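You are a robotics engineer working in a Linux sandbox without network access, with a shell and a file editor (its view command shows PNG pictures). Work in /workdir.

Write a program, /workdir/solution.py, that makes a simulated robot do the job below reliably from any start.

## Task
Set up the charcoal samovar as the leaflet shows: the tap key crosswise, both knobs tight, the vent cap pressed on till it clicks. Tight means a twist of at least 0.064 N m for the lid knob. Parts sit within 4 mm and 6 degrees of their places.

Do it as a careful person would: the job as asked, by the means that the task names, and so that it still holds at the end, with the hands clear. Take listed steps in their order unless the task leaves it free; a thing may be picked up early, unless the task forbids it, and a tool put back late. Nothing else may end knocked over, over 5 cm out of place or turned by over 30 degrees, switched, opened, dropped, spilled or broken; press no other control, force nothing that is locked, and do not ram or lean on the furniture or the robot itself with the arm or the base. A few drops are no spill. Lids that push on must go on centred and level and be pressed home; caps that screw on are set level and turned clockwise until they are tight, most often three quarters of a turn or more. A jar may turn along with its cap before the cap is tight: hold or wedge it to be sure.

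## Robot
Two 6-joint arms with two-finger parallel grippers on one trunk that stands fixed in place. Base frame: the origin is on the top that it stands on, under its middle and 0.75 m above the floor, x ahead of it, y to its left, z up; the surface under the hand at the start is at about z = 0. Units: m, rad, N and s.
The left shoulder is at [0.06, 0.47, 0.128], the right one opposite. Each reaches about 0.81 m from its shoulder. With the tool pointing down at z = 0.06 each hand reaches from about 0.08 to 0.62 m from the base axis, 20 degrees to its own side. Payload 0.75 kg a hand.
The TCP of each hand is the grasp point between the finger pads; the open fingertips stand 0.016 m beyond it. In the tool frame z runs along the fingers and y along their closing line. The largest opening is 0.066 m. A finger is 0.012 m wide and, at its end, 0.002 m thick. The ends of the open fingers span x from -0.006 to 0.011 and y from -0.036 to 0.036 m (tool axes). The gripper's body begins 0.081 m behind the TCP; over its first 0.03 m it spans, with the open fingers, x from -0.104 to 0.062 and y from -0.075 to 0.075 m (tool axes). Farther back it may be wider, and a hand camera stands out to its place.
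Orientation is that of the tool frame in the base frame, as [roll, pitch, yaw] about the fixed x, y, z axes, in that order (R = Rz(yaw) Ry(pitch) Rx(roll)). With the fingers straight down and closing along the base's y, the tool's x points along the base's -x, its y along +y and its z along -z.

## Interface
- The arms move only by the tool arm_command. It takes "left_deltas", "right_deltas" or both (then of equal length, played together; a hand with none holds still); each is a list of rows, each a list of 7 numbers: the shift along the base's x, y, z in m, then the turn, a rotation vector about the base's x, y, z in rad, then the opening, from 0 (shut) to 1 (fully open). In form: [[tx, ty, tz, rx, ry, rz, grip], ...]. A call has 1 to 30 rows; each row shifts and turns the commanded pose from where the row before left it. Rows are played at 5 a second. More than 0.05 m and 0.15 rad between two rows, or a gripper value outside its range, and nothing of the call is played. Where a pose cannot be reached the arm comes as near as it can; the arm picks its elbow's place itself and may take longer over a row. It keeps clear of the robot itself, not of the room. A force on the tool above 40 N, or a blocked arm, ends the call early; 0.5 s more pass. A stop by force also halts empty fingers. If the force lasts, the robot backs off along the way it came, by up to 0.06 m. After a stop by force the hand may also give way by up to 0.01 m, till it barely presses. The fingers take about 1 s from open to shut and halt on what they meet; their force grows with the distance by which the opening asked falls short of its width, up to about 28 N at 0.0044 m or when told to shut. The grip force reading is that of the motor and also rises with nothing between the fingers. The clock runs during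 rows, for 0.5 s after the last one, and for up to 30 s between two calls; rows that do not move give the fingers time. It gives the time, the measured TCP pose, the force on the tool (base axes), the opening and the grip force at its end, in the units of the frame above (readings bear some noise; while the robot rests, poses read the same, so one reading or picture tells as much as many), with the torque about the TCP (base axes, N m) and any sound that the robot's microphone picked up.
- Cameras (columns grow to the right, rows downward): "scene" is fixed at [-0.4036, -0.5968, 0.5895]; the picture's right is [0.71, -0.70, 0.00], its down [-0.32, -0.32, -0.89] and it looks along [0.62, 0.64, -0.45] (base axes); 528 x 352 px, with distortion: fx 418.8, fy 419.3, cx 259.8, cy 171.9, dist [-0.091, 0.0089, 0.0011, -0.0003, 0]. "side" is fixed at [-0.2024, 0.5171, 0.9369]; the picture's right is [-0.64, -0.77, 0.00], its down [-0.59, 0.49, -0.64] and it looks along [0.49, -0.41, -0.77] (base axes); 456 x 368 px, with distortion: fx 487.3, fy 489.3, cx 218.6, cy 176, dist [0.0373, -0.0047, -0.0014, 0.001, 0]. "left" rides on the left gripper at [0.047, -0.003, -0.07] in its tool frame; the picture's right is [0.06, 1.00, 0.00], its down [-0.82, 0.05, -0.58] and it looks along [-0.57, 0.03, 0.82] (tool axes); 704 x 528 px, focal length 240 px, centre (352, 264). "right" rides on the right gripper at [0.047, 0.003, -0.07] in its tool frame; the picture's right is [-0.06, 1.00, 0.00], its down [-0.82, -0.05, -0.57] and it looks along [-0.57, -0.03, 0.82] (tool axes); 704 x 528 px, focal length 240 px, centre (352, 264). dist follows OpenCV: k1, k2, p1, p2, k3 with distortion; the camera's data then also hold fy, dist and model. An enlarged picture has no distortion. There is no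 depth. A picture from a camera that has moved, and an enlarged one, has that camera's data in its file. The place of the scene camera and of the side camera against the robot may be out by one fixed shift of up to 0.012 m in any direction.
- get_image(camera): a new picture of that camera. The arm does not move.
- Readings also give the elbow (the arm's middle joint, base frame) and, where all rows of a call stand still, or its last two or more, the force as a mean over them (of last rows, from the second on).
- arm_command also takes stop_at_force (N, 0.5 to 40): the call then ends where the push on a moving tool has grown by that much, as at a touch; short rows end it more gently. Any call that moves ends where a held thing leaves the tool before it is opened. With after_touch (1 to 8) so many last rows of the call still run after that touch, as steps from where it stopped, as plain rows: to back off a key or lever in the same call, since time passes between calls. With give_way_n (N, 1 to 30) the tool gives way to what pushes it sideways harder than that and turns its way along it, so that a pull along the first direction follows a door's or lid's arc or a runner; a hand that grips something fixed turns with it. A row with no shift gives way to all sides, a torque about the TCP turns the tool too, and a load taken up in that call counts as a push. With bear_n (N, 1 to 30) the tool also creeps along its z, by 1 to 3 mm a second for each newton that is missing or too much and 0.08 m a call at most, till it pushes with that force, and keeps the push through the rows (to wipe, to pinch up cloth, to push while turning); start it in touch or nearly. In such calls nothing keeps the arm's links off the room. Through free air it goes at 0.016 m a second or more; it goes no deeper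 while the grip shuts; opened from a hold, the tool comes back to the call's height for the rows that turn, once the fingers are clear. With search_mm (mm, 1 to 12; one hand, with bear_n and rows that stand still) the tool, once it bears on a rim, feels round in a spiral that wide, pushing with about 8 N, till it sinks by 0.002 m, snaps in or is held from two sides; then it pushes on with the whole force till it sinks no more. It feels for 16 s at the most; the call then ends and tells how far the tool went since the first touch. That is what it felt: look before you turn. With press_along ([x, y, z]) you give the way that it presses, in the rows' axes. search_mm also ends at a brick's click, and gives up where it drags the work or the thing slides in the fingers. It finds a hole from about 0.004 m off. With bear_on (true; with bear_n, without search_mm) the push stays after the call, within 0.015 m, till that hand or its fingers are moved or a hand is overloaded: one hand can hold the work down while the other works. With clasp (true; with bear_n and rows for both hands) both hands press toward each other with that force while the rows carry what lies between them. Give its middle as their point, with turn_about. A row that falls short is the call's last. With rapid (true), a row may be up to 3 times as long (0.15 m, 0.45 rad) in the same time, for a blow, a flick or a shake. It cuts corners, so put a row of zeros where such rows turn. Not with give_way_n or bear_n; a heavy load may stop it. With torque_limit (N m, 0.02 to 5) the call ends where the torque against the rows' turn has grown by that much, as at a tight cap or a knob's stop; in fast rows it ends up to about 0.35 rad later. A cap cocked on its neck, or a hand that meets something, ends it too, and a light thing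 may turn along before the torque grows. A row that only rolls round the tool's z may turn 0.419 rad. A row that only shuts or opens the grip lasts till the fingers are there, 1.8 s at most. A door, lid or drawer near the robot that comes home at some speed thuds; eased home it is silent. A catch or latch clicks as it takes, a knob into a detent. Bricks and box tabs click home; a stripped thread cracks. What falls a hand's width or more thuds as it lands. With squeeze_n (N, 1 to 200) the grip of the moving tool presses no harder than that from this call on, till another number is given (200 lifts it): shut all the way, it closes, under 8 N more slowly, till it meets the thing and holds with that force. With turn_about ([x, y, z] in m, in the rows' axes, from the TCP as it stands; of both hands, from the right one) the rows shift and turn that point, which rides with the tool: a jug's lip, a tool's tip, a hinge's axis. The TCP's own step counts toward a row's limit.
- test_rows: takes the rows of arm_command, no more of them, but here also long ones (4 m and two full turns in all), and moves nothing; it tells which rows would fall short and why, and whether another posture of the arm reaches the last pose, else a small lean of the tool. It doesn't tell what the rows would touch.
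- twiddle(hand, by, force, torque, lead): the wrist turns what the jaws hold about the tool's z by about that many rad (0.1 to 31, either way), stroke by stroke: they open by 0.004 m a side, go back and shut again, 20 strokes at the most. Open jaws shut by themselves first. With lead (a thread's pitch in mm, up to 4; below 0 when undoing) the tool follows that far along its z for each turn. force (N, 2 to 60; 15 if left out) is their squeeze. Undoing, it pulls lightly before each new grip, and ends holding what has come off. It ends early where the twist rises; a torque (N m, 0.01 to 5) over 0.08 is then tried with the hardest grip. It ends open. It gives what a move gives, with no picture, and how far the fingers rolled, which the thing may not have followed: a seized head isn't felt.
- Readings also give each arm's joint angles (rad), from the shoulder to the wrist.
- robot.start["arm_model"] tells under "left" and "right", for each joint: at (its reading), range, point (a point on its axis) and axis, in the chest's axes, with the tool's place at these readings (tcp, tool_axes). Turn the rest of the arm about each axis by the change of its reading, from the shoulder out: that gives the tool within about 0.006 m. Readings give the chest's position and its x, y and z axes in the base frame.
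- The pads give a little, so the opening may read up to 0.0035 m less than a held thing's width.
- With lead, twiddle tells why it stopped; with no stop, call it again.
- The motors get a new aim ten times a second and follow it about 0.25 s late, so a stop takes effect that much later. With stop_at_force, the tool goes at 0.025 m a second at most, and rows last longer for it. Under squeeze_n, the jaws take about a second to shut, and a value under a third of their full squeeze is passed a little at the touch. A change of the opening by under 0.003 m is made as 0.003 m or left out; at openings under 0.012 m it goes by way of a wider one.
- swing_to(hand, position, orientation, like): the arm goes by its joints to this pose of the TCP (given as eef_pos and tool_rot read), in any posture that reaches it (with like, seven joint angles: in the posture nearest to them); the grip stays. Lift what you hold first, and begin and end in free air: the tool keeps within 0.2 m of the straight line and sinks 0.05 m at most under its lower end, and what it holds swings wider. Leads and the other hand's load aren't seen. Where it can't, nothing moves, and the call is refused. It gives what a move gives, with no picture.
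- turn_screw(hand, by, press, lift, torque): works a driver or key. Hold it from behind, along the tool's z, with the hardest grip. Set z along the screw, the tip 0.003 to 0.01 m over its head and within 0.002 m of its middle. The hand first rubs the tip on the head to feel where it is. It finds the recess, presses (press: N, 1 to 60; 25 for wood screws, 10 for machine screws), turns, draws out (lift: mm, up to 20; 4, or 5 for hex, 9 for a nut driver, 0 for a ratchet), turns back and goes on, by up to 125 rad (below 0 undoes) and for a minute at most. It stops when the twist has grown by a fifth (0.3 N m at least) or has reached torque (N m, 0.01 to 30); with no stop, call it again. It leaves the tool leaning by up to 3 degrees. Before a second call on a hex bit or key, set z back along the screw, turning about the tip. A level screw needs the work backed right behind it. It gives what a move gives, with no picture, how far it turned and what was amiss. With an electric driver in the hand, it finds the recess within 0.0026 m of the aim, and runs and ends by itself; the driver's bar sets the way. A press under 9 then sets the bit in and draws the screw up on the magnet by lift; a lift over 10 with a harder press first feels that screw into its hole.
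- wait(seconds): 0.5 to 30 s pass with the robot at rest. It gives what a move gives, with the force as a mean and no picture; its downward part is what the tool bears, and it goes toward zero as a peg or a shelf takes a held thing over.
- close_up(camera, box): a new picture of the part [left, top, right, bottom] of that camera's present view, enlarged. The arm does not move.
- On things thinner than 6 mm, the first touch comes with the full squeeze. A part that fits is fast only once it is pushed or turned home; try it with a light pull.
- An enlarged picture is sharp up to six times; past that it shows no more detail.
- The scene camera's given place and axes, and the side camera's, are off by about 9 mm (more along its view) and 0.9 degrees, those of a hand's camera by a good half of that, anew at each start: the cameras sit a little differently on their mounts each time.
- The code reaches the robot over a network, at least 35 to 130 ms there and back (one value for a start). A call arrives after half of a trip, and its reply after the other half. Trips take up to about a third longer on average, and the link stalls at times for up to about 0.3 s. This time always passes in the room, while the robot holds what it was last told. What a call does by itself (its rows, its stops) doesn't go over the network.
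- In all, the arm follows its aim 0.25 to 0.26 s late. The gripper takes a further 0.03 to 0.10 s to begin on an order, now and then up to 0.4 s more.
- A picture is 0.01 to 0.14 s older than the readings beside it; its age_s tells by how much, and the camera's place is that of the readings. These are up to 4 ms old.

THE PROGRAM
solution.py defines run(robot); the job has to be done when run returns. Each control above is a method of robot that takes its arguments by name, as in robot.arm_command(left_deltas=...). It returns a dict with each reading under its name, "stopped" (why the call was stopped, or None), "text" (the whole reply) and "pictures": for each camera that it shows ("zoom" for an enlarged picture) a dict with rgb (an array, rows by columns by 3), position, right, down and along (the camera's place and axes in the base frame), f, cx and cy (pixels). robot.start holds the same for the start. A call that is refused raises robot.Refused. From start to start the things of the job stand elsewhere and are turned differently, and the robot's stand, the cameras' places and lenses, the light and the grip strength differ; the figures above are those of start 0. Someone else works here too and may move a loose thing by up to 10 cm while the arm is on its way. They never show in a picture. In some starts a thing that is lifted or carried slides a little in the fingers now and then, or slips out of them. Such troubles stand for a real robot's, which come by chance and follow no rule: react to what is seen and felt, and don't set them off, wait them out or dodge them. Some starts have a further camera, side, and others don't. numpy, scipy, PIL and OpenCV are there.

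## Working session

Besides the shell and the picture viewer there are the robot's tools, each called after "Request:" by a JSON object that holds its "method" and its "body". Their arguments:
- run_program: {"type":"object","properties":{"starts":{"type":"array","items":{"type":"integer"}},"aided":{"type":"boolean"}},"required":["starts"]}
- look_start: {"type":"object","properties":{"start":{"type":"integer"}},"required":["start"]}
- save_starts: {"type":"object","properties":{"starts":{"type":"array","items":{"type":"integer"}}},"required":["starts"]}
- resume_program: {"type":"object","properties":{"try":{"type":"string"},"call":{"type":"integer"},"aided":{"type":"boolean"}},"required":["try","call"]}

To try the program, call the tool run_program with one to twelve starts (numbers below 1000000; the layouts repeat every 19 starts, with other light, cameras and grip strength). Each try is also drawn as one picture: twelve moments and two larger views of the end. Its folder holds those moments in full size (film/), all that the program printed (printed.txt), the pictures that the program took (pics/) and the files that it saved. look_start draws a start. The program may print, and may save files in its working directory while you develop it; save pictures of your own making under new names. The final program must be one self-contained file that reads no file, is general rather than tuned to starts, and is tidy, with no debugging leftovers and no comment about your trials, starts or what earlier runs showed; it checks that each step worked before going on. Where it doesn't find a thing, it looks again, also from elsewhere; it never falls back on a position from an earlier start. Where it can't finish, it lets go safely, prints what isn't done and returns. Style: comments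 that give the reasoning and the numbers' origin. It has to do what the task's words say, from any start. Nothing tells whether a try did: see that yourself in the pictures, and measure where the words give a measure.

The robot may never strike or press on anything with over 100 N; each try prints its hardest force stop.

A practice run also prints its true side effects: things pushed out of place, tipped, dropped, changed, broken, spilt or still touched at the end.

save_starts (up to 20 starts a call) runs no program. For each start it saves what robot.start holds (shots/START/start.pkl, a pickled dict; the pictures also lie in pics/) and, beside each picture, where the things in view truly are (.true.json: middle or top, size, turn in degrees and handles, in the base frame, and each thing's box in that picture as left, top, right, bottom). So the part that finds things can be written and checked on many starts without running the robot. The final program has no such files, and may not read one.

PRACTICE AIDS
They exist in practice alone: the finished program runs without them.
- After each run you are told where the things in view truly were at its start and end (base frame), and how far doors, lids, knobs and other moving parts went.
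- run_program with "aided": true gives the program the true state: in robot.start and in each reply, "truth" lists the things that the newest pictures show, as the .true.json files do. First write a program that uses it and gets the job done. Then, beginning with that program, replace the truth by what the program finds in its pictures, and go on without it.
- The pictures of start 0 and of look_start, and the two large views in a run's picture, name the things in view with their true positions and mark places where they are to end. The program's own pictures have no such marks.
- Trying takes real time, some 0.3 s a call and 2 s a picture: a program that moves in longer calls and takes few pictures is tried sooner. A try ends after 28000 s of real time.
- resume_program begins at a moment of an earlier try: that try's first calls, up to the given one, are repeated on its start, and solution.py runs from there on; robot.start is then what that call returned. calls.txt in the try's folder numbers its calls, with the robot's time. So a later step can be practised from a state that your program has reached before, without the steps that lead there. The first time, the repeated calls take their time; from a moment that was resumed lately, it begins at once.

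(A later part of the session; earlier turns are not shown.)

Request:
{"method": "run_program", "body": {"starts": [34,6,11,14,16,18], "aided": true}}

```text
start 34: the program ran to its end; ended at 848 s after 492 calls; force stops 5, the hardest at 45 N; side effects: none; picture: runs/041_start34/film.png
truly, at the start (base frame, m): tap key middle [0.18, 0.176, 0.041], turned 18.0 degrees; ring lid middle [0.296, 0.316, 0.023], turned -34.0 degrees; samovar crown middle [0.127, 0.257, 0.028], turned 162.0 degrees; small teapot middle [0.385, -0.19, 0.046], turned -111.0 degrees; small teapot lid middle [0.209, -0.226, 0.024], turned -117.0 degrees; lid knob middle [0.054, -0.03, 0.012], turned 66.0 degrees; lid knob middle [0.2, -0.129, 0.021], turned 14.0 degrees; steam vent cap middle [0.236, -0.111, 0.017], turned -82.0 degrees; charcoal samovar middle [0.269, 0.025, 0.125], turned -90.0 degrees; tea board middle [0.275, 0.025, 0.017], turned -90.0 degrees; charcoal samovar leaflet middle [0.54, 0.325, 0.133], turned -90.0 degrees
truly, at the end (base frame, m): tap key middle [0.171, 0.218, 0.018], turned 21.0 degrees; ring lid middle [0.296, 0.316, 0.023], turned -34.0 degrees; samovar crown middle [0.104, 0.267, 0.024], turned 160.0 degrees; small teapot middle [0.385, -0.19, 0.046], turned -111.0 degrees; small teapot lid middle [0.209, -0.226, 0.024], turned -117.0 degrees; lid knob middle [0.054, -0.03, 0.012], turned 66.0 degrees; lid knob middle [0.2, -0.131, 0.02], turned -58.0 degrees; steam vent cap middle [0.236, -0.115, 0.016], turned -93.0 degrees; charcoal samovar leaflet middle [0.54, 0.325, 0.133], turned -90.0 degrees
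 inspect tap key [165.7 230.8  13.8] 103.63 0.73
tap key left True 10.63 lean 85.0 [44. 66.]
 sight tap key [ 0.7 -0.3 -0.2  2.8  1.3  3.5] 0.63
   # 369 arm_command stopped in row 3 (left hand): the force on the tool passed its limit at 40 N (the readings are from after the stop); the commanded pose is now the measured one
Mishap: the left arm was stopped: stopped in row 3 (left hand): the force on the tool passed its limit at 40 N (the readings are from after the stop); the commanded pose is now the measured one
review [ 0.2  0.1 -0.1 -0.   0.  -2.1] 0.45
 inspect tap key [166.6 229.1  13.9] 103.4 0.7
tap key left True 10.16 lean 85.0 [44. 66.]
   # 406 arm_command stopped in row 2 (left hand): the force on the tool passed its limit at 40 N (the readings are from after the stop); the commanded pose is now the measured one
Mishap: the left arm was stopped: stopped in row 2 (left hand): the force on the tool passed its limit at 40 N (the readings are from after the stop); the commanded pose is now the measured one
review [ 0.1  0.1 -0.  -0.   0.   2.5] 0.46
 inspect tap key [166.5 229.   13.6] 103.4 0.73
tap key left True 11.59 lean 85.0 [44. 66.]
 sight tap key [ 0.2  0.1 -0.8  0.3 -0.2 -1.6] 0.8
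   # 444 arm_command stopped in row 3 (left hand): the force on the tool passed its limit at 40 N (the readings are from after the stop); the commanded pose is now the measured one
Mishap: the left arm was stopped: stopped in row 3 (left hand): the force on the tool passed its limit at 40 N (the readings are from after the stop); the commanded pose is now the measured one
review [-0.1  0.   0.1 -0.   0.  -1.7] 0.43
 inspect tap key [166.5 229.   13.6] 103.68 0.71
tap key left True 12.43 lean 85.0 [44. 66.]
 sight tap key [ 0.3 -0.1 -0.2  2.   0.5  0.2] 0.68
   # 484 arm_command stopped in row 2 (left hand): the force on the tool passed its limit at 40 N (the readings are from after the stop); the commanded pose is now the measured one
Mishap: the left arm was stopped: stopped in row 2 (left hand): the force on the tool passed its limit at 40 N (the readings are from after the stop); the commanded pose is now the measured one
Not done: put the tap key in crosswise; put the ring lid on; screw the first knob tight; set the ring lid straight; screw the second knob tight; set the ring lid straight again; press the vent cap on; see that the ring lid is still straight; put the crown on; put the teapot on; put the teapot's lid on; see that the tap key is still crosswise

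start 6: the program ran to its end; ended at 2598 s after 1417 calls; force stops 0; side effects: none; picture: runs/041_start6/film.png
truly, at the start (base frame, m): tap key middle [0.18, 0.15, 0.041], turned -90.0 degrees; ring lid middle [0.335, 0.247, 0.023], turned -90.0 degrees; samovar crown middle [0.189, 0.298, 0.028], turned 27.0 degrees; small teapot middle [0.337, -0.28, 0.046], turned 177.0 degrees; small teapot lid middle [0.168, -0.196, 0.024], turned -161.0 degrees; lid knob middle [0.234, -0.132, 0.02], turned 94.0 degrees; lid knob middle [0.132, -0.13, 0.02], turned 85.0 degrees; steam vent cap middle [0.138, 0.186, 0.016], turned -132.0 degrees; charcoal samovar middle [0.269, 0.025, 0.125], turned -90.0 degrees; charcoal samovar leaflet middle [0.537, 0.309, 0.133], turned -90.0 degrees; tea board middle [0.275, 0.025, 0.017], turned -90.0 degrees
truly, at the end (base frame, m): tap key middle [0.192, 0.028, 0.131], turned -92.0 degrees; ring lid middle [0.313, 0.025, 0.202], turned -91.0 degrees; samovar crown middle [0.313, 0.026, 0.236], turned 117.0 degrees; small teapot middle [0.314, 0.025, 0.286], turned -91.0 degrees; small teapot lid middle [0.314, 0.026, 0.332], turned -161.0 degrees; lid knob middle [0.313, -0.029, 0.214], turned -96.0 degrees; lid knob middle [0.314, 0.079, 0.214], turned 69.0 degrees; steam vent cap middle [0.261, 0.026, 0.209], turned 164.0 degrees; charcoal samovar leaflet middle [0.537, 0.309, 0.133], turned -90.0 degrees
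.65
 hover [-0.1  0.2  0.3 -4.7  1.3  4.4]
 down [ 0.1 -0.2 -1.5 -5.7  2.4 -1.1]
 base samovar [ 0.1  0.2 -0.1  0.  -0.   3.7] 0.68
 locate crown [ 0.7  0.9  1.3 -7.5  1.1 -0. ] 0.78
 miss [0.5 0.9 3. ] 0.13
 base samovar [ 0.1 -0.   0.7  0.  -0.  -1.9] 0.75
 locate crown [-0.3 -0.8 -1.5 -6.2 -4.8  0. ] 0.78
check crown [0.1 0.1 0.8] 0.58 0
Done: put the crown on
saved s10 at call 1189 t 2189.2
 inspect teapot [ 342.7 -275.7   47.4] 0.3 0.68
teapot right True 3.63 lean 35.0 [66. 66.]
 sight teapot [-0.   0.3 -0.4 -2.   0.2  0.6] 0.71
 at [ 0.  -0.6  1.5  1.5  3.7 -4.6]
 gap 53.2
 base crown [ 0.2  0.7 -0.4 14.8 -6.5  0.2] 0.68
 locate teapot [ 0.5  3.2  0.3  7.8 -7.9 -0.8] 0.52
 hover [  2.4  -0.4   0.4  24.8 -28.2  -4.6]
 down [-1.4  0.3 -1.5 15.9 -9.2 -1.6]
 base crown [ 0.1  0.4 -0.6 -1.3 -0.1 -0. ] 0.68
 locate teapot [  0.5   0.4  -0.8  14.6 -13.2   1.3] 0.59
 miss [ 1.8 -0.4  1.3] 0.25
 base crown [-0.4  0.6  2.  24.7  2.2  0.2] 0.7
 locate teapot [-1.4 -0.4  0.1 -2.3 -0.3 -0.2] 0.69
check teapot [ 0.7 -0.7 -0.6] 0.33 0.16
Done: put the teapot on
saved s11 at call 1278 t 2347.4
 inspect teapot lid [ 172.8 -192.9   24.8] 0.19 0.87
teapot lid left True 2.81 lean 30.0 [48. 48.]
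 sight teapot lid [ 1.5  0.4 -0.6 -0.9 -1.6 -0. ] 0.9
 at [ 0.  -0.5 -0.8 -0.3 -0.3  2. ]
 gap 16.4
 base teapot [ 0.3  0.3 -0.5  9.  -3.9  6.4] 0.7
 locate teapot lid [  0.2   0.2   4.3 -11.5  -3.3   0.1] 0.68
 hover [ -0.5   0.5   0.6 -18.6  -6.   -0.7]
 down [-0.3 -0.7 -1.7 -5.6  5.6 -3.4]
 base teapot [ 0.2  0.7  0.5 12.4 -3.  -3.3] 0.78
 locate teapot lid [-0.4 -0.2  0.5  8.8  2.   0.1] 0.74
 miss [-0.1  0.7  1.7] 0.85
 base teapot [ -0.3  -1.   -0.1 -19.4  11.8  -2.3] 0.72
 locate teapot lid [  0.2   0.5  -2.  -14.7   1.6  -0. ] 0.76
check teapot lid [-0.4  0.9 -0.2] 0.12 0
 base crown [-0.2  0.1  0.1  2.1 -2.3 -0. ] 0.68
 locate teapot [-0.2  0.4  0.5 -0.3  2.2 -2.2] 0.63
check teapot [ 0.9 -0.4 -0.3] 0.19 0.07
Done: put the teapot's lid on
saved s12 at call 1366 t 2505.8
 base samovar [ 1.  -0.7 -0.1 -0.   0.  -2.5] 0.58
 locate tap key [  3.2   2.9  -0.3   9.   -9.  -10.3] 0.69
check tap key [-0.3 -0.1 -0.4] 0.29 2.68
swivel left 3.85 lean 30.0 [35.5 35.5]
 sight tap key [-0.4 -0.1 -0.  -1.3  1.7  0.2] 0.78
 at [ 0.2 -0.2  1.  -4.5  1.5 -1.1]
 gap 5.1
 base samovar [-0.5  1.2  1.6  0.   0.   8. ] 0.57
 locate tap key [ 0.9  0.5  0.1 -5.7 -1.2  5.9] 0.7
check tap key [ 0.  -0.2 -2. ] 0.99 -0.34
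Done: see that the tap key is still crosswise
saved s13 at call 1415 t 2591.7

start 11: the program ran to its end; ended at 2526 s after 1368 calls; force stops 0; side effects: none; picture: runs/041_start11/film.png
truly, at the start (base frame, m): tap key middle [0.239, 0.189, 0.039], turned -23.0 degrees; ring lid middle [0.385, 0.247, 0.023], turned -90.0 degrees; samovar crown middle [0.215, 0.347, 0.025], turned 12.0 degrees; small teapot middle [0.454, -0.236, 0.046], turned 49.0 degrees; small teapot lid middle [0.186, -0.281, 0.024], turned 179.0 degrees; lid knob middle [0.271, -0.134, 0.021], turned 6.0 degrees; lid knob middle [0.066, -0.167, 0.013], turned -177.0 degrees; steam vent cap middle [0.221, -0.112, 0.017], turned -96.0 degrees; charcoal samovar middle [0.319, 0.025, 0.125], turned -90.0 degrees; tea board middle [0.325, 0.025, 0.017], turned -90.0 degrees; charcoal samovar leaflet middle [0.591, 0.331, 0.133], turned -90.0 degrees
truly, at the end (base frame, m): tap key middle [0.241, 0.025, 0.131], turned 89.0 degrees; ring lid middle [0.362, 0.025, 0.202], turned -89.0 degrees; samovar crown middle [0.362, 0.026, 0.236], turned -126.0 degrees; small teapot middle [0.36, 0.026, 0.286], turned -90.0 degrees; small teapot lid middle [0.361, 0.026, 0.332], turned 29.0 degrees; lid knob middle [0.362, 0.079, 0.214], turned 83.0 degrees; lid knob middle [0.363, -0.029, 0.214], turned 133.0 degrees; steam vent cap middle [0.31, 0.025, 0.209], turned 171.0 degrees; charcoal samovar leaflet middle [0.591, 0.331, 0.133], turned -90.0 degrees; scrap tray middle [0.085, 0.695, 0.014], turned -90.0 degrees
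[209.1 350.3  25.1] 13.17 0.69
crown left True 4.33 lean 20.0 [66. 66.]
 sight crown [ 0.1  0.7 -0.6  3.7 -3.5  0.8] 0.82
 at [  0.4  -0.1   1.  -10.5   2.6   2.4]
 gap 61.6
 base samovar [ 0.1 -1.   0.   0.   0.   2.1] 0.67
 locate crown [ -1.   -1.4   2.2 -50.3  25.2  -0.3] 0.57
 hover [-0.3 -0.1  3.   7.6 12.9 -4.9]
 down [-0.7 -0.5 -1.5  1.3 -2.1  0.6]
 base samovar [-0.5  0.4 -0.1 -0.  -0.  -2.3] 0.66
 locate crown [ -1.7  -1.1   3.  -56.5 -27.    0.1] 0.76
 miss [-0.5 -0.9  4.7] 3.6
 base samovar [ 0.1  0.8 -0.1 -0.   0.   6.7] 0.71
 locate crown [ 0.6  1.7 -4.  53.5 25.5 -0.1] 0.79
check crown [0.1 0.  0.8] 0.25 0
Done: put the crown on
saved s10 at call 1194 t 2199.1
 inspect teapot [ 450.3 -234.    45.8] 0.14 0.67
teapot right True 5.3 lean 60.0 [66. 66.]
 sight teapot [ 0.6 -0.5  0.8 -4.   2.3  0.4] 0.71
 at [ 0.3 -0.2 -0.   1.8  2.3 -2. ]
 gap 53.6
 base crown [  0.5   0.2   0.    0.4 -19.6   0. ] 0.66
 locate teapot [ 0.  -1.1  0.1 -6.9 -5.7  3.5] 0.62
 hover [ 0.5 -0.2  0.3  1.6 -2.7 -0.3]
 down [ 0.1 -0.1 -0.2  2.7 -2.1  4.9]
 base crown [-0.3 -0.9  0.1 -6.2  0.4 -0.1] 0.72
 locate teapot [ 0.1 -0.8  2.2  8.  -2.6  3.9] 0.72
 miss [ 0.3 -0.1  2.3] 0.3
 base crown [ -0.    0.3   0.1 -10.1   9.4  -0.3] 0.67
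 locate teapot [-1.   0.7 -1.8 -8.6 -2.3 -3.9] 0.66
check teapot [-0.9  0.1  0.3] 0.25 -0.28
Done: put the teapot on
saved s11 at call 1273 t 2344.4
 inspect teapot lid [ 182.7 -280.4   24.3] 0.32 0.83
teapot lid right True 3.16 lean 45.0 [48. 48.]
 sight teapot lid [-0.5  0.2 -0.7 -0.   0.9  0. ] 0.9
 at [ 0.1  0.2 -0.8 -0.9  0.  -0.2]
 gap 16.4
 base teapot [-0.2 -1.   0.1 -6.6  0.4 -6.2] 0.7
 locate teapot lid [ -2.4  -1.1   2.3 -12.6  13.7  -0.1] 0.7
 hover [-0.5  0.1 -0.2  3.1 -3.7  2.5]
 down [-0.4  0.6 -1.2  3.9 -2.6 -0.6]
 base teapot [-0.3 -0.1  0.8 -5.7  2.4 -5.4] 0.8
 locate teapot lid [ 0.4 -0.1  0.7 11.4 -2.4 -0. ] 0.76
 miss [ 0.9 -0.9  1.2] 0.43
 base teapot [  0.9   0.7  -0.4  12.  -11.7   3.5] 0.72
 locate teapot lid [ 0.2  0.3 -1.8 -8.8  5.   0. ] 0.73
check teapot lid [ 1.  -0.5 -0.2] 0.31 0
 base crown [  0.3   0.4   0.5   8.1 -19.1   0.4] 0.71
 locate teapot [-0.   0.4 -0.3  6.  -2.7  6.9] 0.57
check teapot [-0.1 -0.   0.1] 0.83 -0.35
Done: put the teapot's lid on
saved s12 at call 1355 t 2500.1
 base samovar [ 1.8  0.2  0.2  0.  -0.  -8.5] 0.58
 locate tap key [  2.   -0.5  -0.5 -21.5  13.5   8.5] 0.7
check tap key [-1.  -0.8 -0.5] 1.26 -0.19
Done: see that the tap key is still crosswise
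saved s13 at call 1366 t 2519.4

start 14: the program ran to its end; ended at 1433 s after 884 calls; force stops 3, the hardest at 43 N; side effects: none; picture: runs/041_start14/film.png
truly, at the start (base frame, m): tap key middle [0.189, 0.236, 0.039], turned 28.0 degrees; ring lid middle [0.385, 0.297, 0.023], turned -90.0 degrees; samovar crown middle [0.248, 0.327, 0.028], turned -19.0 degrees; small teapot middle [0.37, -0.194, 0.046], turned -90.0 degrees; small teapot lid middle [0.256, -0.243, 0.022], turned -33.0 degrees; lid knob middle [0.209, -0.069, 0.021], turned -59.0 degrees; lid knob middle [0.169, 0.089, 0.014], turned -132.0 degrees; steam vent cap middle [0.253, -0.114, 0.017], turned 23.0 degrees; charcoal samovar middle [0.319, 0.075, 0.125], turned -90.0 degrees; charcoal samovar leaflet middle [0.59, 0.375, 0.133], turned -90.0 degrees; tea board middle [0.325, 0.075, 0.017], turned -90.0 degrees
truly, at the end (base frame, m): tap key middle [0.154, 0.211, 0.01], turned -123.0 degrees; ring lid middle [0.385, 0.297, 0.023], turned -90.0 degrees; samovar crown middle [0.248, 0.327, 0.028], turned -19.0 degrees; small teapot middle [0.37, -0.194, 0.046], turned -90.0 degrees; small teapot lid middle [0.256, -0.244, 0.021], turned -33.0 degrees; lid knob middle [0.211, -0.068, 0.021], turned 13.0 degrees; lid knob middle [0.169, 0.089, 0.014], turned -132.0 degrees; steam vent cap middle [0.257, -0.114, 0.016], turned -2.0 degrees; charcoal samovar leaflet middle [0.59, 0.375, 0.133], turned -90.0 degrees; charcoal samovar middle [0.319, 0.075, 0.125], turned -90.0 degrees
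gap 35.0
   # 533 arm_command stopped in row 6 (left hand): the held thing left the tool; the commanded pose is now the measured one
Mishap: the left arm was stopped: stopped in row 6 (left hand): the held thing left the tool; the commanded pose is now the measured one
review [ 0.2  0.1 -0.1 -0.  -0.  -2.3] 0.43
 inspect tap key [169.8 206.8  40.3] 102.43 0.2
 inspect tap key [144.  219.6   7.4] 100.98 0.45
 inspect tap key [619.1 -74.6  55.8] 12.52 0.05
 inspect tap key [ 676.5 -132.4   46.1] 14.27 0.1
 inspect tap key [142.6 219.8   6.8] 103.32 0.73
tap key left True 9.85 lean 90.0 [44. 52.]
 sight tap key [ 0.3 -0.2 -0.9 -0.  -0.9 -0.9] 0.74
   # 790 arm_command stopped in row 4 (left hand): the force on the tool passed its limit at 42 N (the readings are from after the stop); the commanded pose is now the measured one
Mishap: the left arm was stopped: stopped in row 4 (left hand): the force on the tool passed its limit at 42 N (the readings are from after the stop); the commanded pose is now the measured one
review [-0.2 -0.2  0.1 -0.  -0.  -0.4] 0.39
 inspect tap key [142.9 219.8   6.8] 103.87 0.71
tap key left True 11.29 lean 90.0 [44. 52.]
 sight tap key [-0.1 -0.  -1.1  0.2 -0.5 -0.6] 0.73
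   # 833 arm_command stopped in row 3 (left hand): the force on the tool passed its limit at 43 N (the readings are from after the stop); the commanded pose is now the measured one
Mishap: the left arm was stopped: stopped in row 3 (left hand): the force on the tool passed its limit at 43 N (the readings are from after the stop); the commanded pose is now the measured one
review [-0.1  0.1  0.1 -0.   0.   1.1] 0.41
 inspect tap key [142.8 219.4   6.7] 103.82 0.72
tap key left True 12.43 lean 95.0 [44. 66.]
 sight tap key [ 0.   0.2 -0.7 -0.9 -2.2  0.1] 0.72
   # 876 arm_command stopped in row 3 (left hand): the force on the tool passed its limit at 40 N (the readings are from after the stop); the commanded pose is now the measured one
Mishap: the left arm was stopped: stopped in row 3 (left hand): the force on the tool passed its limit at 40 N (the readings are from after the stop); the commanded pose is now the measured one
Not done: put the tap key in crosswise; put the ring lid on; screw the first knob tight; set the ring lid straight; screw the second knob tight; set the ring lid straight again; press the vent cap on; see that the ring lid is still straight; put the crown on; put the teapot on; put the teapot's lid on; see that the tap key is still crosswise

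start 16: the program ran to its end; ended at 2720 s after 1660 calls; force stops 6, the hardest at 40 N; side effects: none; picture: runs/041_start16/film.png
truly, at the start (base frame, m): tap key middle [0.18, 0.1, 0.041], turned -90.0 degrees; ring lid middle [0.33, 0.259, 0.023], turned -116.0 degrees; samovar crown middle [0.127, 0.27, 0.025], turned -115.0 degrees; small teapot middle [0.316, -0.315, 0.046], turned -58.0 degrees; small teapot lid middle [0.15, -0.267, 0.024], turned -111.0 degrees; lid knob middle [0.165, -0.12, 0.024], turned -90.0 degrees; lid knob middle [0.094, 0.048, 0.013], turned -165.0 degrees; steam vent cap middle [0.217, -0.193, 0.016], turned -39.0 degrees; charcoal samovar middle [0.269, -0.025, 0.125], turned -90.0 degrees; tea board middle [0.275, -0.025, 0.017], turned -90.0 degrees; charcoal samovar leaflet middle [0.542, 0.291, 0.133], turned -90.0 degrees
truly, at the end (base frame, m): tap key middle [0.192, -0.027, 0.131], turned -91.0 degrees; ring lid middle [0.313, -0.029, 0.202], turned -91.0 degrees; samovar crown middle [0.126, 0.271, 0.025], turned -115.0 degrees; small teapot middle [0.316, -0.318, 0.046], turned -58.0 degrees; small teapot lid middle [0.244, -0.246, 0.024], turned -111.0 degrees; lid knob middle [0.311, -0.083, 0.214], turned -30.0 degrees; lid knob middle [0.314, 0.025, 0.214], turned -110.0 degrees; steam vent cap middle [0.261, -0.028, 0.209], turned 153.0 degrees; charcoal samovar leaflet middle [0.542, 0.291, 0.133], turned -90.0 degrees; scrap tray middle [0.035, 0.645, 0.014], turned -90.0 degrees
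ess 9 [-0.8  0.  -0.5] [('cap', [260, -27, 209], 0), ('var', [270, -28, 125], 0)]
  press 12 [-0.9 -0.1 -0.5] [('cap', [260, -27, 209], 0), ('var', [270, -28, 125], 0)]
  press 15 [-0.8 -0.  -0.4] [('cap', [260, -27, 209], 0), ('var', [270, -28, 125], 0)]
  press 18 [-0.9 -0.1 -0.5] [('cap', [260, -28, 209], 0), ('var', [270, -28, 125], 0)]
  press 21 [-0.9 -0.2 -0.4] [('cap', [260, -28, 209], 0), ('var', [270, -28, 125], 0)]
   # 1564 arm_command stopped in row 3 (right hand): the force on the tool passed its limit at 40 N (the readings are from after the stop); the commanded pose is now the measured one
Mishap: the right arm was stopped: stopped in row 3 (right hand): the force on the tool passed its limit at 40 N (the readings are from after the stop); the commanded pose is now the measured one
review [ 0.4 -1.4  0.5  0.   0.  -4.8] 0.43
 base ring lid [-0.2  0.4 -0.5  1.   0.9 -1.7] 0.87
 locate vent cap [-0.2  0.1 -0.5 -2.4  0.5  0. ] 0.85
 lid turned 0.37
check vent cap [-0.6 -0.  -1.4] 0.18 0
 sight samovar [-0.2  2.3 -0.9 18.5  0.6  0.2] 0.45
 at [-0.1 -0.2  0.4 -0.5 -0.8 -7.8]
 gap 15.7
 sight vent cap [ 0.3  0.4 -0.1 -0.3 -0.4  0. ] 0.85
  press 0 [-0.2 -0.4 -0.2] [('cap', [261, -28, 209], 0), ('var', [271, -28, 125], 0)]
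  press 3 [-0.1 -0.1 -0.1] [('cap', [261, -28, 209], 0), ('var', [271, -28, 125], 0)]
  press 6 [-0.2 -0.2 -0.3] [('cap', [261, -28, 209], 0), ('var', [271, -28, 125], 0)]
  press 9 [-0.2 -0.2 -0.1] [('cap', [261, -28, 209], 0), ('var', [271, -28, 125], 0)]
  press 12 [-0.1 -0.2 -0.3] [('cap', [261, -28, 209], 0), ('var', [271, -28, 125], 0)]
  press 15 [-0.1 -0.3 -0.3] [('cap', [261, -28, 209], 0), ('var', [271, -28, 125], 0)]
  press 18 [-0.2 -0.3 -0.3] [('cap', [261, -28, 209], 0), ('var', [271, -28, 125], 0)]
  press 21 [-0.2 -0.3 -0.3] [('cap', [261, -28, 209], 0), ('var', [271, -28, 125], 0)]
  press 24 [-0.2 -0.4 -0.4] [('cap', [261, -28, 209], 0), ('var', [271, -28, 125], 0)]
   # 1645 arm_command stopped in row 2 (right hand): the force on the tool passed its limit at 40 N (the readings are from after the stop); the commanded pose is now the measured one
Mishap: the right arm was stopped: stopped in row 2 (right hand): the force on the tool passed its limit at 40 N (the readings are from after the stop); the commanded pose is now the measured one
Not done: press the vent cap on; see that the ring lid is still straight; put the crown on; put the teapot on; put the teapot's lid on; see that the tap key is still crosswise

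start 18: the program ran to its end; ended at 2926 s after 1668 calls; force stops 0; side effects: none; picture: runs/041_start18/film.png
truly, at the start (base frame, m): tap key middle [0.227, 0.155, 0.039], turned 102.0 degrees; ring lid middle [0.336, 0.266, 0.023], turned 94.0 degrees; samovar crown middle [0.173, 0.247, 0.028], turned -149.0 degrees; small teapot middle [0.421, -0.287, 0.046], turned 151.0 degrees; small teapot lid middle [0.137, -0.332, 0.024], turned -163.0 degrees; lid knob middle [0.214, -0.193, 0.021], turned 0.0 degrees; lid knob middle [0.124, -0.083, 0.02], turned 62.0 degrees; steam vent cap middle [0.153, -0.198, 0.016], turned -77.0 degrees; charcoal samovar middle [0.269, -0.025, 0.125], turned -90.0 degrees; tea board middle [0.275, -0.025, 0.017], turned -90.0 degrees; charcoal samovar leaflet middle [0.539, 0.263, 0.133], turned -90.0 degrees
truly, at the end (base frame, m): tap key middle [0.191, -0.025, 0.131], turned 91.0 degrees; ring lid middle [0.31, -0.025, 0.202], turned -91.0 degrees; samovar crown middle [0.311, -0.025, 0.236], turned 116.0 degrees; small teapot middle [0.311, -0.026, 0.286], turned -90.0 degrees; small teapot lid middle [0.31, -0.027, 0.332], turned 33.0 degrees; lid knob middle [0.309, -0.079, 0.214], turned -100.0 degrees; lid knob middle [0.312, 0.029, 0.214], turned 140.0 degrees; steam vent cap middle [0.258, -0.024, 0.209], turned -153.0 degrees; charcoal samovar leaflet middle [0.539, 0.263, 0.133], turned -90.0 degrees
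.3 222.8  26.3] 14.94 0.33
 inspect crown [144.4 216.6  28.4] 0.18 0.75
crown left True 4.51 lean 25.0 [66. 66.]
 sight crown [ 0.4  0.2 -0.6 -0.3 -3.   0. ] 0.8
 at [ 0.5 -0.4  1.3 -8.7  7.4  1.6]
 gap 60.5
 base samovar [-0.2 -0.1 -0.5  0.  -0.   0.5] 0.75
 locate crown [-1.1  0.6  1.   6.3  3.3 -0. ] 0.67
 hover [ 0.5 -0.1 -0.8  4.9 -0.6  2.1]
 down [-0.2 -0.3  0.7 -3.9 -7.1 -0. ]
 base samovar [0.3 0.3 0.2 0.  0.  1.4] 0.77
 locate crown [-0.8  1.2  2.8 -0.4 -5.3 -0. ] 0.8
 miss [-0.8  1.3  1.8] 0.22
 base samovar [-0.1 -0.1 -0.   0.   0.   3.1] 0.82
 locate crown [ 0.5 -1.3 -1.7 -2.6 -2.1 -0. ] 0.81
check crown [-0.1  0.   0.1] 0.06 0
Done: put the crown on
saved s10 at call 1499 t 2616.3
 inspect teapot [ 416.3 -292.3   46.9] 0.09 0.71
teapot right True 3.27 lean 25.0 [66. 66.]
 sight teapot [ 0.2 -0.1 -0.4 -0.1  0.5  0.9] 0.76
 at [0.  0.6 1.1 8.1 4.2 2.3]
 gap 53.0
 base crown [  0.9  -0.4  -1.1  -2.4 -10.3  -0. ] 0.66
 locate teapot [-0.  -1.   0.3 -3.6 -0.9 -0.4] 0.6
 hover [-0.   0.9 -0.9  2.6 -4.2  4.1]
 down [-0.3  0.9 -1.3  3.4 -4.8  5.2]
 base crown [ 0.  -0.2 -0.6 10.4 10.5  0.1] 0.76
 locate teapot [-0.1  1.5  0.   7.8  1.4  1.7] 0.64
 miss [-0.2  1.1  2. ] 0.44
 base crown [-0.6  1.4  1.6  9.5 -2.3 -0. ] 0.71
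 locate teapot [-0.4 -1.7 -0.1 -7.3 -8.1 -2. ] 0.68
check teapot [-0.  -1.6  0.4] 0.2 -0.31
Done: put the teapot on
saved s11 at call 1576 t 2749.0
 inspect teapot lid [ 132.  -334.3   24.9] 0.19 0.69
teapot lid right True 2.7 lean 30.0 [48. 48.]
 sight teapot lid [-0.  -0.  -1.4 -1.   2.2  0. ] 0.95
 at [ 0.4  0.   0.5  2.3 -2.9  3.8]
 gap 16.3
 base teapot [ 0.3  0.8 -0.3  4.5 -3.1  3.5] 0.76
 locate teapot lid [-0.3 -1.4  1.6 -6.8 23.7 -0. ] 0.59
 hover [ 0.3 -0.  -0.4  3.1 -2.1 -4.3]
 down [ 0.1 -0.6 -0.7 14.1  1.1 -4.7]
 base teapot [-0.1 -0.   0.6 -3.1  6.8  3.9] 0.81
 locate teapot lid [ -0.1  -1.3   1.4 -48.2  12.6  -0.2] 0.65
 miss [-0.6 -0.8  1.4] 3.63
 base teapot [-0.5  0.   0.1  7.  -6.7 -0. ] 0.74
 locate teapot lid [-0.9 -0.1 -1.5 60.1 -8.6 -0.2] 0.72
check teapot lid [-0.5 -0.5 -0.2] 0.2 0
 base crown [-0.4 -0.4  0.2 -6.4 -3.  -0.1] 0.67
 locate teapot [-0.   0.1 -0.3 -2.9  3.3 -5.3] 0.66
check teapot [ 0.1 -0.6  0.3] 0.18 -0.19
Done: put the teapot's lid on
saved s12 at call 1655 t 2898.7
 base samovar [ 0.6 -0.5  0.4 -0.   0.  -5.6] 0.52
 locate tap key [  2.8  -1.1   1.5  -0.8 -15.4   9.2] 0.78
check tap key [ 0.5 -0.  -1.4] 0.93 -178.36
Done: see that the tap key is still crosswise
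saved s13 at call 1666 t 2920.3
```

```bash
cd /workdir; head -60 runs/041_start34/printed.txt | cut -c1-200; echo ------; head -70 runs/041_start14/printed.txt | cut -c1-200
```

```text
 inspect ring lid [296.4 313.2  21.3] 0.37 0.69
 inspect crown [127.2 255.1  27.3] 0.22 0.74
 inspect tap key [180.1 174.3  53.9] 0.86 0.76
 inspect second knob [ 52.4 -30.3  11.7] 73.59 0.74
 inspect vent cap [ 233.9 -110.8   15.6] 92.68 0.67
 inspect first knob [ 197.6 -128.9   19.8] 94.43 0.64
 inspect teapot [ 383.6 -192.6   44.4] 0.54 0.56
 inspect teapot lid [ 207.4 -226.8   24.6] 0.23 0.83
Done: find the parts
saved s1 at call 172 t 313.2
 inspect tap key [179.9 174.1  54. ] 0.84 0.76
tap key left True 1.54 lean 0.0 [35.5 21.5]
 sight tap key [ 0.3  0.2 -0.2  0.4 -0.6 -1.2] 0.79
 at [-0.4 -0.2  0.9 -3.7 -6.4  2.6]
 gap 5.1
   # 206 arm_command stopped in row 4 (left hand): the held thing left the tool; the commanded pose is now the measured one
Mishap: the left arm was stopped: stopped in row 4 (left hand): the held thing left the tool; the commanded pose is now the measured one
review [ 0.2 -0.6  0.3 -0.   0.  -2.8] 0.43
 inspect tap key [177.9 150.   11. ] 110.72 0.45
 inspect tap key [165.5 231.5  13.7] 103.88 0.78
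tap key left True 9.33 lean 85.0 [44. 66.]
   # 334 arm_command stopped in row 3 (left hand): the force on the tool passed its limit at 45 N (the readings are from after the stop); the commanded pose is now the measured one
Mishap: the left arm was stopped: stopped in row 3 (left hand): the force on the tool passed its limit at 45 N (the readings are from after the stop); the commanded pose is now the measured one
review [-0.1 -0.2  0.2 -0.   0.   1.4] 0.44
 inspect tap key [165.7 230.8  13.8] 103.63 0.73
tap key left True 10.63 lean 85.0 [44. 66.]
 sight tap key [ 0.7 -0.3 -0.2  2.8  1.3  3.5] 0.63
   # 369 arm_command stopped in row 3 (left hand): the force on the tool passed its limit at 40 N (the readings are from after the stop); the commanded pose is now the measured one
Mishap: the left arm was stopped: stopped in row 3 (left hand): the force on the tool passed its limit at 40 N (the readings are from after the stop); the commanded pose is now the measured one
review [ 0.2  0.1 -0.1 -0.   0.  -2.1] 0.45
 inspect tap key [166.6 229.1  13.9] 103.4 0.7
tap key left True 10.16 lean 85.0 [44. 66.]
   # 406 arm_command stopped in row 2 (left hand): the force on the tool passed its limit at 40 N (the readings are from after the stop); the commanded pose is now the measured one
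Mishap: the left arm was stopped: stopped in row 2 (left hand): the force on the tool passed its limit at 40 N (the readings are from after the stop); the commanded pose is now the measured one
review [ 0.1  0.1 -0.  -0.   0.   2.5] 0.46
 inspect tap key [166.5 229.   13.6] 103.4 0.73
tap key left True 11.59 lean 85.0 [44. 66.]
 sight tap key [ 0.2  0.1 -0.8  0.3 -0.2 -1.6] 0.8
   # 444 arm_command stopped in row 3 (left hand): the force on the tool passed its limit at 40 N (the readings are from after the stop); the commanded pose is now the measured one
Mishap: the left arm was stopped: stopped in row 3 (left hand): the force on the tool passed its limit at 40 N (the readings are from after the stop); the commanded pose is now the measured one
review [-0.1  0.   0.1 -0.   0.  -1.7] 0.43
 inspect tap key [166.5 229.   13.6] 103.68 0.71
tap key left True 12.43 lean 85.0 [44. 66.]
 sight tap key [ 0.3 -0.1 -0.2  2.   0.5  0.2] 0.68
   # 484 arm_command stopped in row 2 (left hand): the force on the tool passed its limit at 40 N (the readings are from after the stop); the commanded pose is now the measured one
Mishap: the left arm was stopped: stopped in row 2 (left hand): the force on the tool passed its limit at 40 N (the readings are from after the stop); the commanded pose is now the measured one
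Not done: put the tap key in crosswise; put the ring lid on; screw the first knob tight; set the ring lid straight; screw the second knob tight; set the ring lid straight again; press the vent cap on;
------
 inspect crown [248.1 328.8  28. ] 0.08 0.71
 inspect ring lid [385.5 299.9  22.9] 0.12 0.69
 inspect tap key [189.8 237.6  53. ] 0.62 0.74
 inspect first knob [170.7  90.4  14.6] 102.54 0.78
 inspect second knob [211.3 -65.2  22.2] 92.34 0.61
 inspect vent cap [ 254.8 -109.9   17.5] 90.82 0.72
 inspect teapot [ 372.  -189.8   47.9] 0.42 0.57
 inspect teapot lid [ 258.9 -240.3   23.5] 20.12 0.7
Done: find the parts
saved s1 at call 174 t 317.5
 inspect tap key [189.3 238.   53. ] 0.25 0.74
tap key left True 1.54 lean 0.0 [35.5 21.5]
 sight tap key [ 0.1 -0.1 -0.3 -1.3  2.4 -0.4] 0.81
 at [-0.1 -0.   0.7 -1.9 -7.2  4.2]
 gap 5.1
 base samovar [ 1.8  1.4 -1.6 -0.   0.   1.2] 0.55
 locate tap key [  -0.1   -1.7    9.4 -322.2   11.    16.1] 0.39
Mishap: the tap key isn't in the hand as it should be
review [-0.2 -2.3  0.3 -0.  -0.   2.9] 0.43
 inspect tap key [188.7 220.6  30.4] 111.24 0.23
 inspect tap key [164.9 205.5  10.4] 116.86 0.69
tap key left True 8.62 lean 70.0 [44. 66.]
 sight tap key [ 0.8  0.  -0.3 -0.9  7.7 -0.1] 0.73
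 at [ 0.4  0.7 -1.  -1.6  7.5  3.4]
 gap 35.0
   # 389 arm_command stopped in row 5 (left hand): the held thing left the tool; the commanded pose is now the measured one
Mishap: the left arm was stopped: stopped in row 5 (left hand): the held thing left the tool; the commanded pose is now the measured one
review [ 0.   0.2 -0.  -0.   0.   2. ] 0.43
 inspect tap key [177.1 205.9  39.6] 95.1 0.18
 inspect tap key [164.9 206.6  10.1] 117.24 0.7
tap key left True 8.86 lean 85.0 [44. 66.]
 sight tap key [ 0.6  0.1 -0.5 -1.5  0.9  2.2] 0.69
 at [ 0.4  0.2 -0.2 -0.4  5.5  2.3]
 gap 35.0
   # 533 arm_command stopped in row 6 (left hand): the held thing left the tool; the commanded pose is now the measured one
Mishap: the left arm was stopped: stopped in row 6 (left hand): the held thing left the tool; the commanded pose is now the measured one
review [ 0.2  0.1 -0.1 -0.  -0.  -2.3] 0.43
 inspect tap key [169.8 206.8  40.3] 102.43 0.2
 inspect tap key [144.  219.6   7.4] 100.98 0.45
 inspect tap key [619.1 -74.6  55.8] 12.52 0.05
 inspect tap key [ 676.5 -132.4   46.1] 14.27 0.1
 inspect tap key [142.6 219.8   6.8] 103.32 0.73
tap key left True 9.85 lean 90.0 [44. 52.]
 sight tap key [ 0.3 -0.2 -0.9 -0.  -0.9 -0.9] 0.74
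   # 790 arm_command stopped in row 4 (left hand): the force on the tool passed its limit at 42 N (the readings are from after the stop); the commanded pose is now the measured one
Mishap: the left arm was stopped: stopped in row 4 (left hand): the force on the tool passed its limit at 42 N (the readings are from after the stop); the commanded pose is now the measured one
review [-0.2 -0.2  0.1 -0.  -0.  -0.4] 0.39
 inspect tap key [142.9 219.8   6.8] 103.87 0.71
tap key left True 11.29 lean 90.0 [44. 52.]
 sight tap key [-0.1 -0.  -1.1  0.2 -0.5 -0.6] 0.73
   # 833 arm_command stopped in row 3 (left hand): the force on the tool passed its limit at 43 N (the readings are from after the stop); the commanded pose is now the measured one
Mishap: the left arm was stopped: stopped in row 3 (left hand): the force on the tool passed its limit at 43 N (the readings are from after the stop); the commanded pose is now the measured one
review [-0.1  0.1  0.1 -0.   0.   1.1] 0.41
 inspect tap key [142.8 219.4   6.7] 103.82 0.72
tap key left True 12.43 lean 95.0 [44. 66.]
 sight tap key [ 0.   0.2 -0.7 -0.9 -2.2  0.1] 0.72
   # 876 arm_command stopped in row 3 (left hand): the force on the tool passed its limit at 40 N (the readings are from after the stop); the commanded pose is now the measured one
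Mishap: the left arm was stopped: stopped in row 3 (left hand): the force on the tool passed its limit at 40 N (the readings are from after the stop); the commanded pose is now the measured one
Not done: put the tap key in crosswise; put the ring lid on; screw the first knob tight; set the ring lid straight; screw the second knob tight; set the ring lid straight again; press the vent cap on;
```

```bash
cd /workdir; grep -an "Done" runs/041_start16/printed.txt; awk '/straight again/{f=1} f' runs/041_start16/printed.txt | cut -c1-170 | head -70; for s in 6 11 18; do echo == $s; grep -aE "Mishap|swivel|lean|#|pressed" runs/041_start$s/printed.txt | cut -c1-170; done
```

```text
10:Done: find the parts
27:Done: put the tap key in crosswise
44:Done: put the ring lid on
87:Done: screw the first knob tight
92:Done: set the ring lid straight
134:Done: screw the second knob tight
139:Done: set the ring lid straight again
Done: set the ring lid straight again
saved s7 at call 1059 t 1846.1
 inspect vent cap [ 215.  -193.    15.9] 87.82 0.73
vent cap right True 4.48 lean 65.0 [32.9 32.9]
 sight vent cap [ 0.7 -0.1  0.1  0.  -0.  -0.2] 0.81
 at [-0.3  0.3 -0.5  3.8  1.6  4.1]
 gap 15.7
 base ring lid [ 0.1  0.4 -0.1  3.2  6.9  7. ] 0.86
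 locate vent cap [ -0.1  -1.   -1.6  -8.8 -19.1   0. ] 0.6
 hover [ -0.1   0.6  -0.1  -1.1 -10.9   2.2]
 down [-0.4 -0.4 -1.1  5.4  4.9  3. ]
 base ring lid [  0.4   0.6  -0.3   9.6  -3.7 -22.4] 0.79
 locate vent cap [ -1.4   0.1  -1.2 -56.1  79.   -0.7] 0.85
 miss [-1.4 -1.1  0.4] 5.52
 base ring lid [ -0.1  -0.    1.  -15.5  -0.6   3.6] 0.86
 locate vent cap [  0.5   1.2   0.2  56.4 -78.4   0.6] 0.88
 lid turned -0.08
check vent cap [-0.8  0.  -0.4] 0.38 0
 sight samovar [-0.6  0.  -1.  -7.9  3.2  4.1] 0.56
 at [-0.1 -0.4  0.7 -5.4 -6.8  5. ]
 gap 15.7
 sight vent cap [ 0.4  0.1 -0.2 -0.2  0.7 -0. ] 0.82
  press 0 [1.2 0.1 0.6] [('cap', [259, -25, 210], 0), ('var', [269, -25, 125], 0)]
  press 3 [-1.2 -0.5 -0.5] [('cap', [258, -25, 210], 1), ('var', [269, -25, 125], 0)]
  press 6 [ 0.7  0.6 -0.9] [('cap', [260, -24, 210], 6), ('var', [269, -25, 125], 0)]
  press 9 [ 0.3  1.2 -1. ] [('cap', [259, -24, 209], 3), ('var', [269, -25, 125], 0)]
  press 12 [-0.2  0.1 -1.4] [('cap', [259, -25, 209], 0), ('var', [269, -25, 125], 0)]
  press 15 [-0.3 -0.1 -1.4] [('cap', [259, -25, 209], 0), ('var', [269, -25, 125], 0)]
  press 18 [-0.2 -0.1 -1.4] [('cap', [259, -25, 209], 0), ('var', [269, -25, 125], 0)]
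  press 21 [-0.3 -0.2 -1.5] [('cap', [259, -25, 209], 0), ('var', [269, -25, 125], 0)]
  press 24 [-0.5 -0.1 -1.5] [('cap', [259, -25, 209], 0), ('var', [269, -25, 125], 0)]
   # 1199 arm_command stopped in row 3 (right hand): the force on the tool passed its limit at 40 N (the readings are from after the stop); the commanded pose is now the 
Mishap: the right arm was stopped: stopped in row 3 (right hand): the force on the tool passed its limit at 40 N (the readings are from after the stop); the commanded pos
review [ 0.  -0.1  1.4  0.   0.  -2.2] 0.4
 base ring lid [ 0.1 -0.4 -1.8  2.1  3.8 -2.3] 0.84
 locate vent cap [ 0.4 -0.8 -2.6 10.   9.  -0. ] 0.81
 lid turned 0.57
check vent cap [-0.5 -0.  -1.3] 0.39 0
 sight samovar [-0.2  2.1 -1.1 14.8  0.5 -2.5] 0.44
 at [ 0.2  0.4 -0.1  1.4  4.3 -2.2]
 gap 15.7
 sight vent cap [ 0.1  0.3 -0.2 -1.3 -1.   0. ] 0.83
  press 0 [-0.3 -0.1  0.5] [('cap', [259, -25, 209], 0), ('var', [269, -26, 125], 0)]
  press 3 [-0.2 -0.2 -0.3] [('cap', [259, -25, 209], 0), ('var', [269, -26, 125], 0)]
  press 6 [-0.2 -0.2 -0.4] [('cap', [259, -25, 209], 0), ('var', [269, -26, 125], 0)]
  press 9 [-0.2 -0.2 -0.4] [('cap', [259, -25, 209], 0), ('var', [269, -26, 125], 0)]
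  press 12 [-0.2 -0.2 -0.3] [('cap', [259, -25, 209], 0), ('var', [269, -26, 125], 0)]
  press 15 [-0.2 -0.2 -0.3] [('cap', [259, -25, 209], 0), ('var', [269, -26, 125], 0)]
  press 18 [-0.2 -0.2 -0.3] [('cap', [259, -25, 209], 0), ('var', [269, -26, 125], 0)]
  press 21 [-0.2 -0.3 -0.4] [('cap', [259, -25, 209], 0), ('var', [269, -26, 125], 0)]
  press 24 [-0.2 -0.3 -0.4] [('cap', [259, -25, 209], 0), ('var', [269, -26, 125], 0)]
   # 1287 arm_command stopped in row 3 (right hand): the force on the tool passed its limit at 40 N (the readings are from after the stop); the commanded pose is now the 
Mishap: the right arm was stopped: stopped in row 3 (right hand): the force on the tool passed its limit at 40 N (the readings are from after the stop); the commanded pos
review [ 0.4 -0.2  0.   0.  -0.  -2. ] 0.4
 base ring lid [-0.6 -0.4  0.1  4.  -0.3 -2.5] 0.88
 locate vent cap [-0.6 -0.2  0.  -8.6 -9.6 -0. ] 0.82
 lid turned -0.06
check vent cap [-0.5  0.  -1.4] 0.35 0
 sight samovar [-0.4  2.3 -1.1 16.7 -0.  -4.3] 0.47
 at [ 0.2 -0.2  0.2  1.6  1.7 -3.4]
 gap 15.7
 sight vent cap [ 0.8 -0.1 -0.2 -0.   1.1 -0. ] 0.84
  press 0 [-0.3 -0.3 -0.3] [('cap', [260, -26, 209], 0), ('var', [270, -26, 125], 0)]
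  press 3 [-0.2 -0.3 -0.2] [('cap', [260, -26, 209], 0), ('var', [270, -26, 125], 0)]
  press 6 [-0.2 -0.3 -0.3] [('cap', [260, -26, 209], 0), ('var', [270, -26, 125], 0)]
  press 9 [-0.3 -0.5 -0.3] [('cap', [260, -26, 209], 0), ('var', [270, -26, 125], 0)]
  press 12 [-0.3 -0.5 -0.4] [('cap', [260, -26, 209], 0), ('var', [270, -26, 125], 0)]
  press 15 [-0.3 -0.5 -0.3] [('cap', [260, -26, 209], 0), ('var', [270, -26, 125], 0)]
  press 18 [-0.3 -0.5 -0.3] [('cap', [260, -26, 209], 0), ('var', [270, -27, 125], 0)]
  press 21 [-0.4 -0.6 -0.3] [('cap', [260, -26, 209], 0), ('var', [270, -27, 125], 0)]
== 6
tap key left True 1.54 lean 0.0 [35.5 21.5]
ring lid left True 3.32 lean 10.0 [66. 66.]
first knob right True 2.82 lean 50.0 [55. 55.]
second knob left True 3.2 lean 65.0 [55. 55.]
swivel left 3.23 lean 5.0 [66. 66.]
vent cap left True 3.67 lean 40.0 [46.9 46.9]
   # 1091 arm_command heard: snap
  pressed 9 [-0.1  0.5 -0.8] [('cap', [261, 25, 209], 0), ('var', [272, 26, 125], 0)]
crown left True 4.18 lean 15.0 [66. 66.]
teapot right True 3.63 lean 35.0 [66. 66.]
teapot lid left True 2.81 lean 30.0 [48. 48.]
swivel left 3.85 lean 30.0 [35.5 35.5]
== 11
tap key left True 1.54 lean 0.0 [35.5 21.5]
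ring lid left True 3.57 lean 15.0 [66. 66.]
first knob right True 3.39 lean 90.0 [55. 55.]
second knob left True 5.35 lean 105.0 [41. 55.]
vent cap right True 3.46 lean 35.0 [46.9 46.9]
   # 1074 arm_command heard: snap
  pressed 0 [ 0.3  1.  -0.8] [('cap', [311, 25, 209], 0), ('var', [321, 25, 125], 0)]
crown left True 4.33 lean 20.0 [66. 66.]
teapot right True 5.3 lean 60.0 [66. 66.]
teapot lid right True 3.16 lean 45.0 [48. 48.]
== 18
tap key left True 1.97 lean 20.0 [35.5 21.5]
ring lid left True 4.03 lean 25.0 [63.8 66. ]
   # 293 arm_command stopped in row 4 (left hand): the held thing left the tool; the commanded pose is now the measured one
Mishap: the left arm was stopped: stopped in row 4 (left hand): the held thing left the tool; the commanded pose is now the measured one
   # 353 arm_command heard: thud
ring lid left True 4.03 lean 25.0 [63.8 66. ]
first knob right True 2.68 lean 40.0 [55. 55.]
swivel right 3.31 lean 5.0 [66. 66.]
second knob right True 6.38 lean 85.0 [33. 41.]
vent cap right True 4.17 lean 60.0 [46.9 46.9]
   # 1289 arm_command heard: snap
  pressed 6 [-0.1  0.2 -1.7] [('cap', [258, -24, 209], 0), ('var', [270, -25, 125], 0)]
crown left True 4.51 lean 25.0 [66. 66.]
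teapot right True 3.27 lean 25.0 [66. 66.]
teapot lid right True 2.7 lean 30.0 [48. 48.]
```

```bash
cd /workdir; ls runs/041_start16 | grep -v '^k' | head -20; grep -ac . runs/041_start16/calls.txt; grep -an "snap" runs/041_start16/calls.txt | head; sed -n '1180,1200p' runs/041_start16/calls.txt | cut -c1-260; echo; sed -n '1085,1093p' runs/041_start6/calls.txt | cut -c1-260
```

```text
calls.txt
film
film.png
pics
printed.txt
s1.state
s2.state
s3.state
s4.state
s5.state
s6.state
s7.state
solution.py
1660
1180 2041.4 s arm_command
1181 2042.6 s arm_command
1182 2042.7 s get_image
1183 2043.9 s arm_command
1184 2045.1 s arm_command
1185 2045.2 s get_image
1186 2046.4 s arm_command
1187 2046.5 s get_image
1188 2047.7 s arm_command
1189 2048.9 s arm_command
1190 2049.0 s get_image
1191 2050.2 s arm_command
1192 2050.3 s get_image
1193 2051.5 s arm_command
1194 2051.6 s get_image
1195 2052.8 s arm_command
1196 2052.9 s get_image
1197 2054.1 s arm_command
1198 2054.2 s get_image
1199 2055.2 s arm_command
1200 2056.8 s arm_command

1085 2009.1 s arm_command
1086 2009.3 s get_image
1087 2010.5 s arm_command
1088 2010.6 s get_image
1089 2011.9 s arm_command
1090 2012.0 s get_image
1091 2013.3 s arm_command
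1092 2013.4 s get_image
1093 2014.6 s arm_command
```

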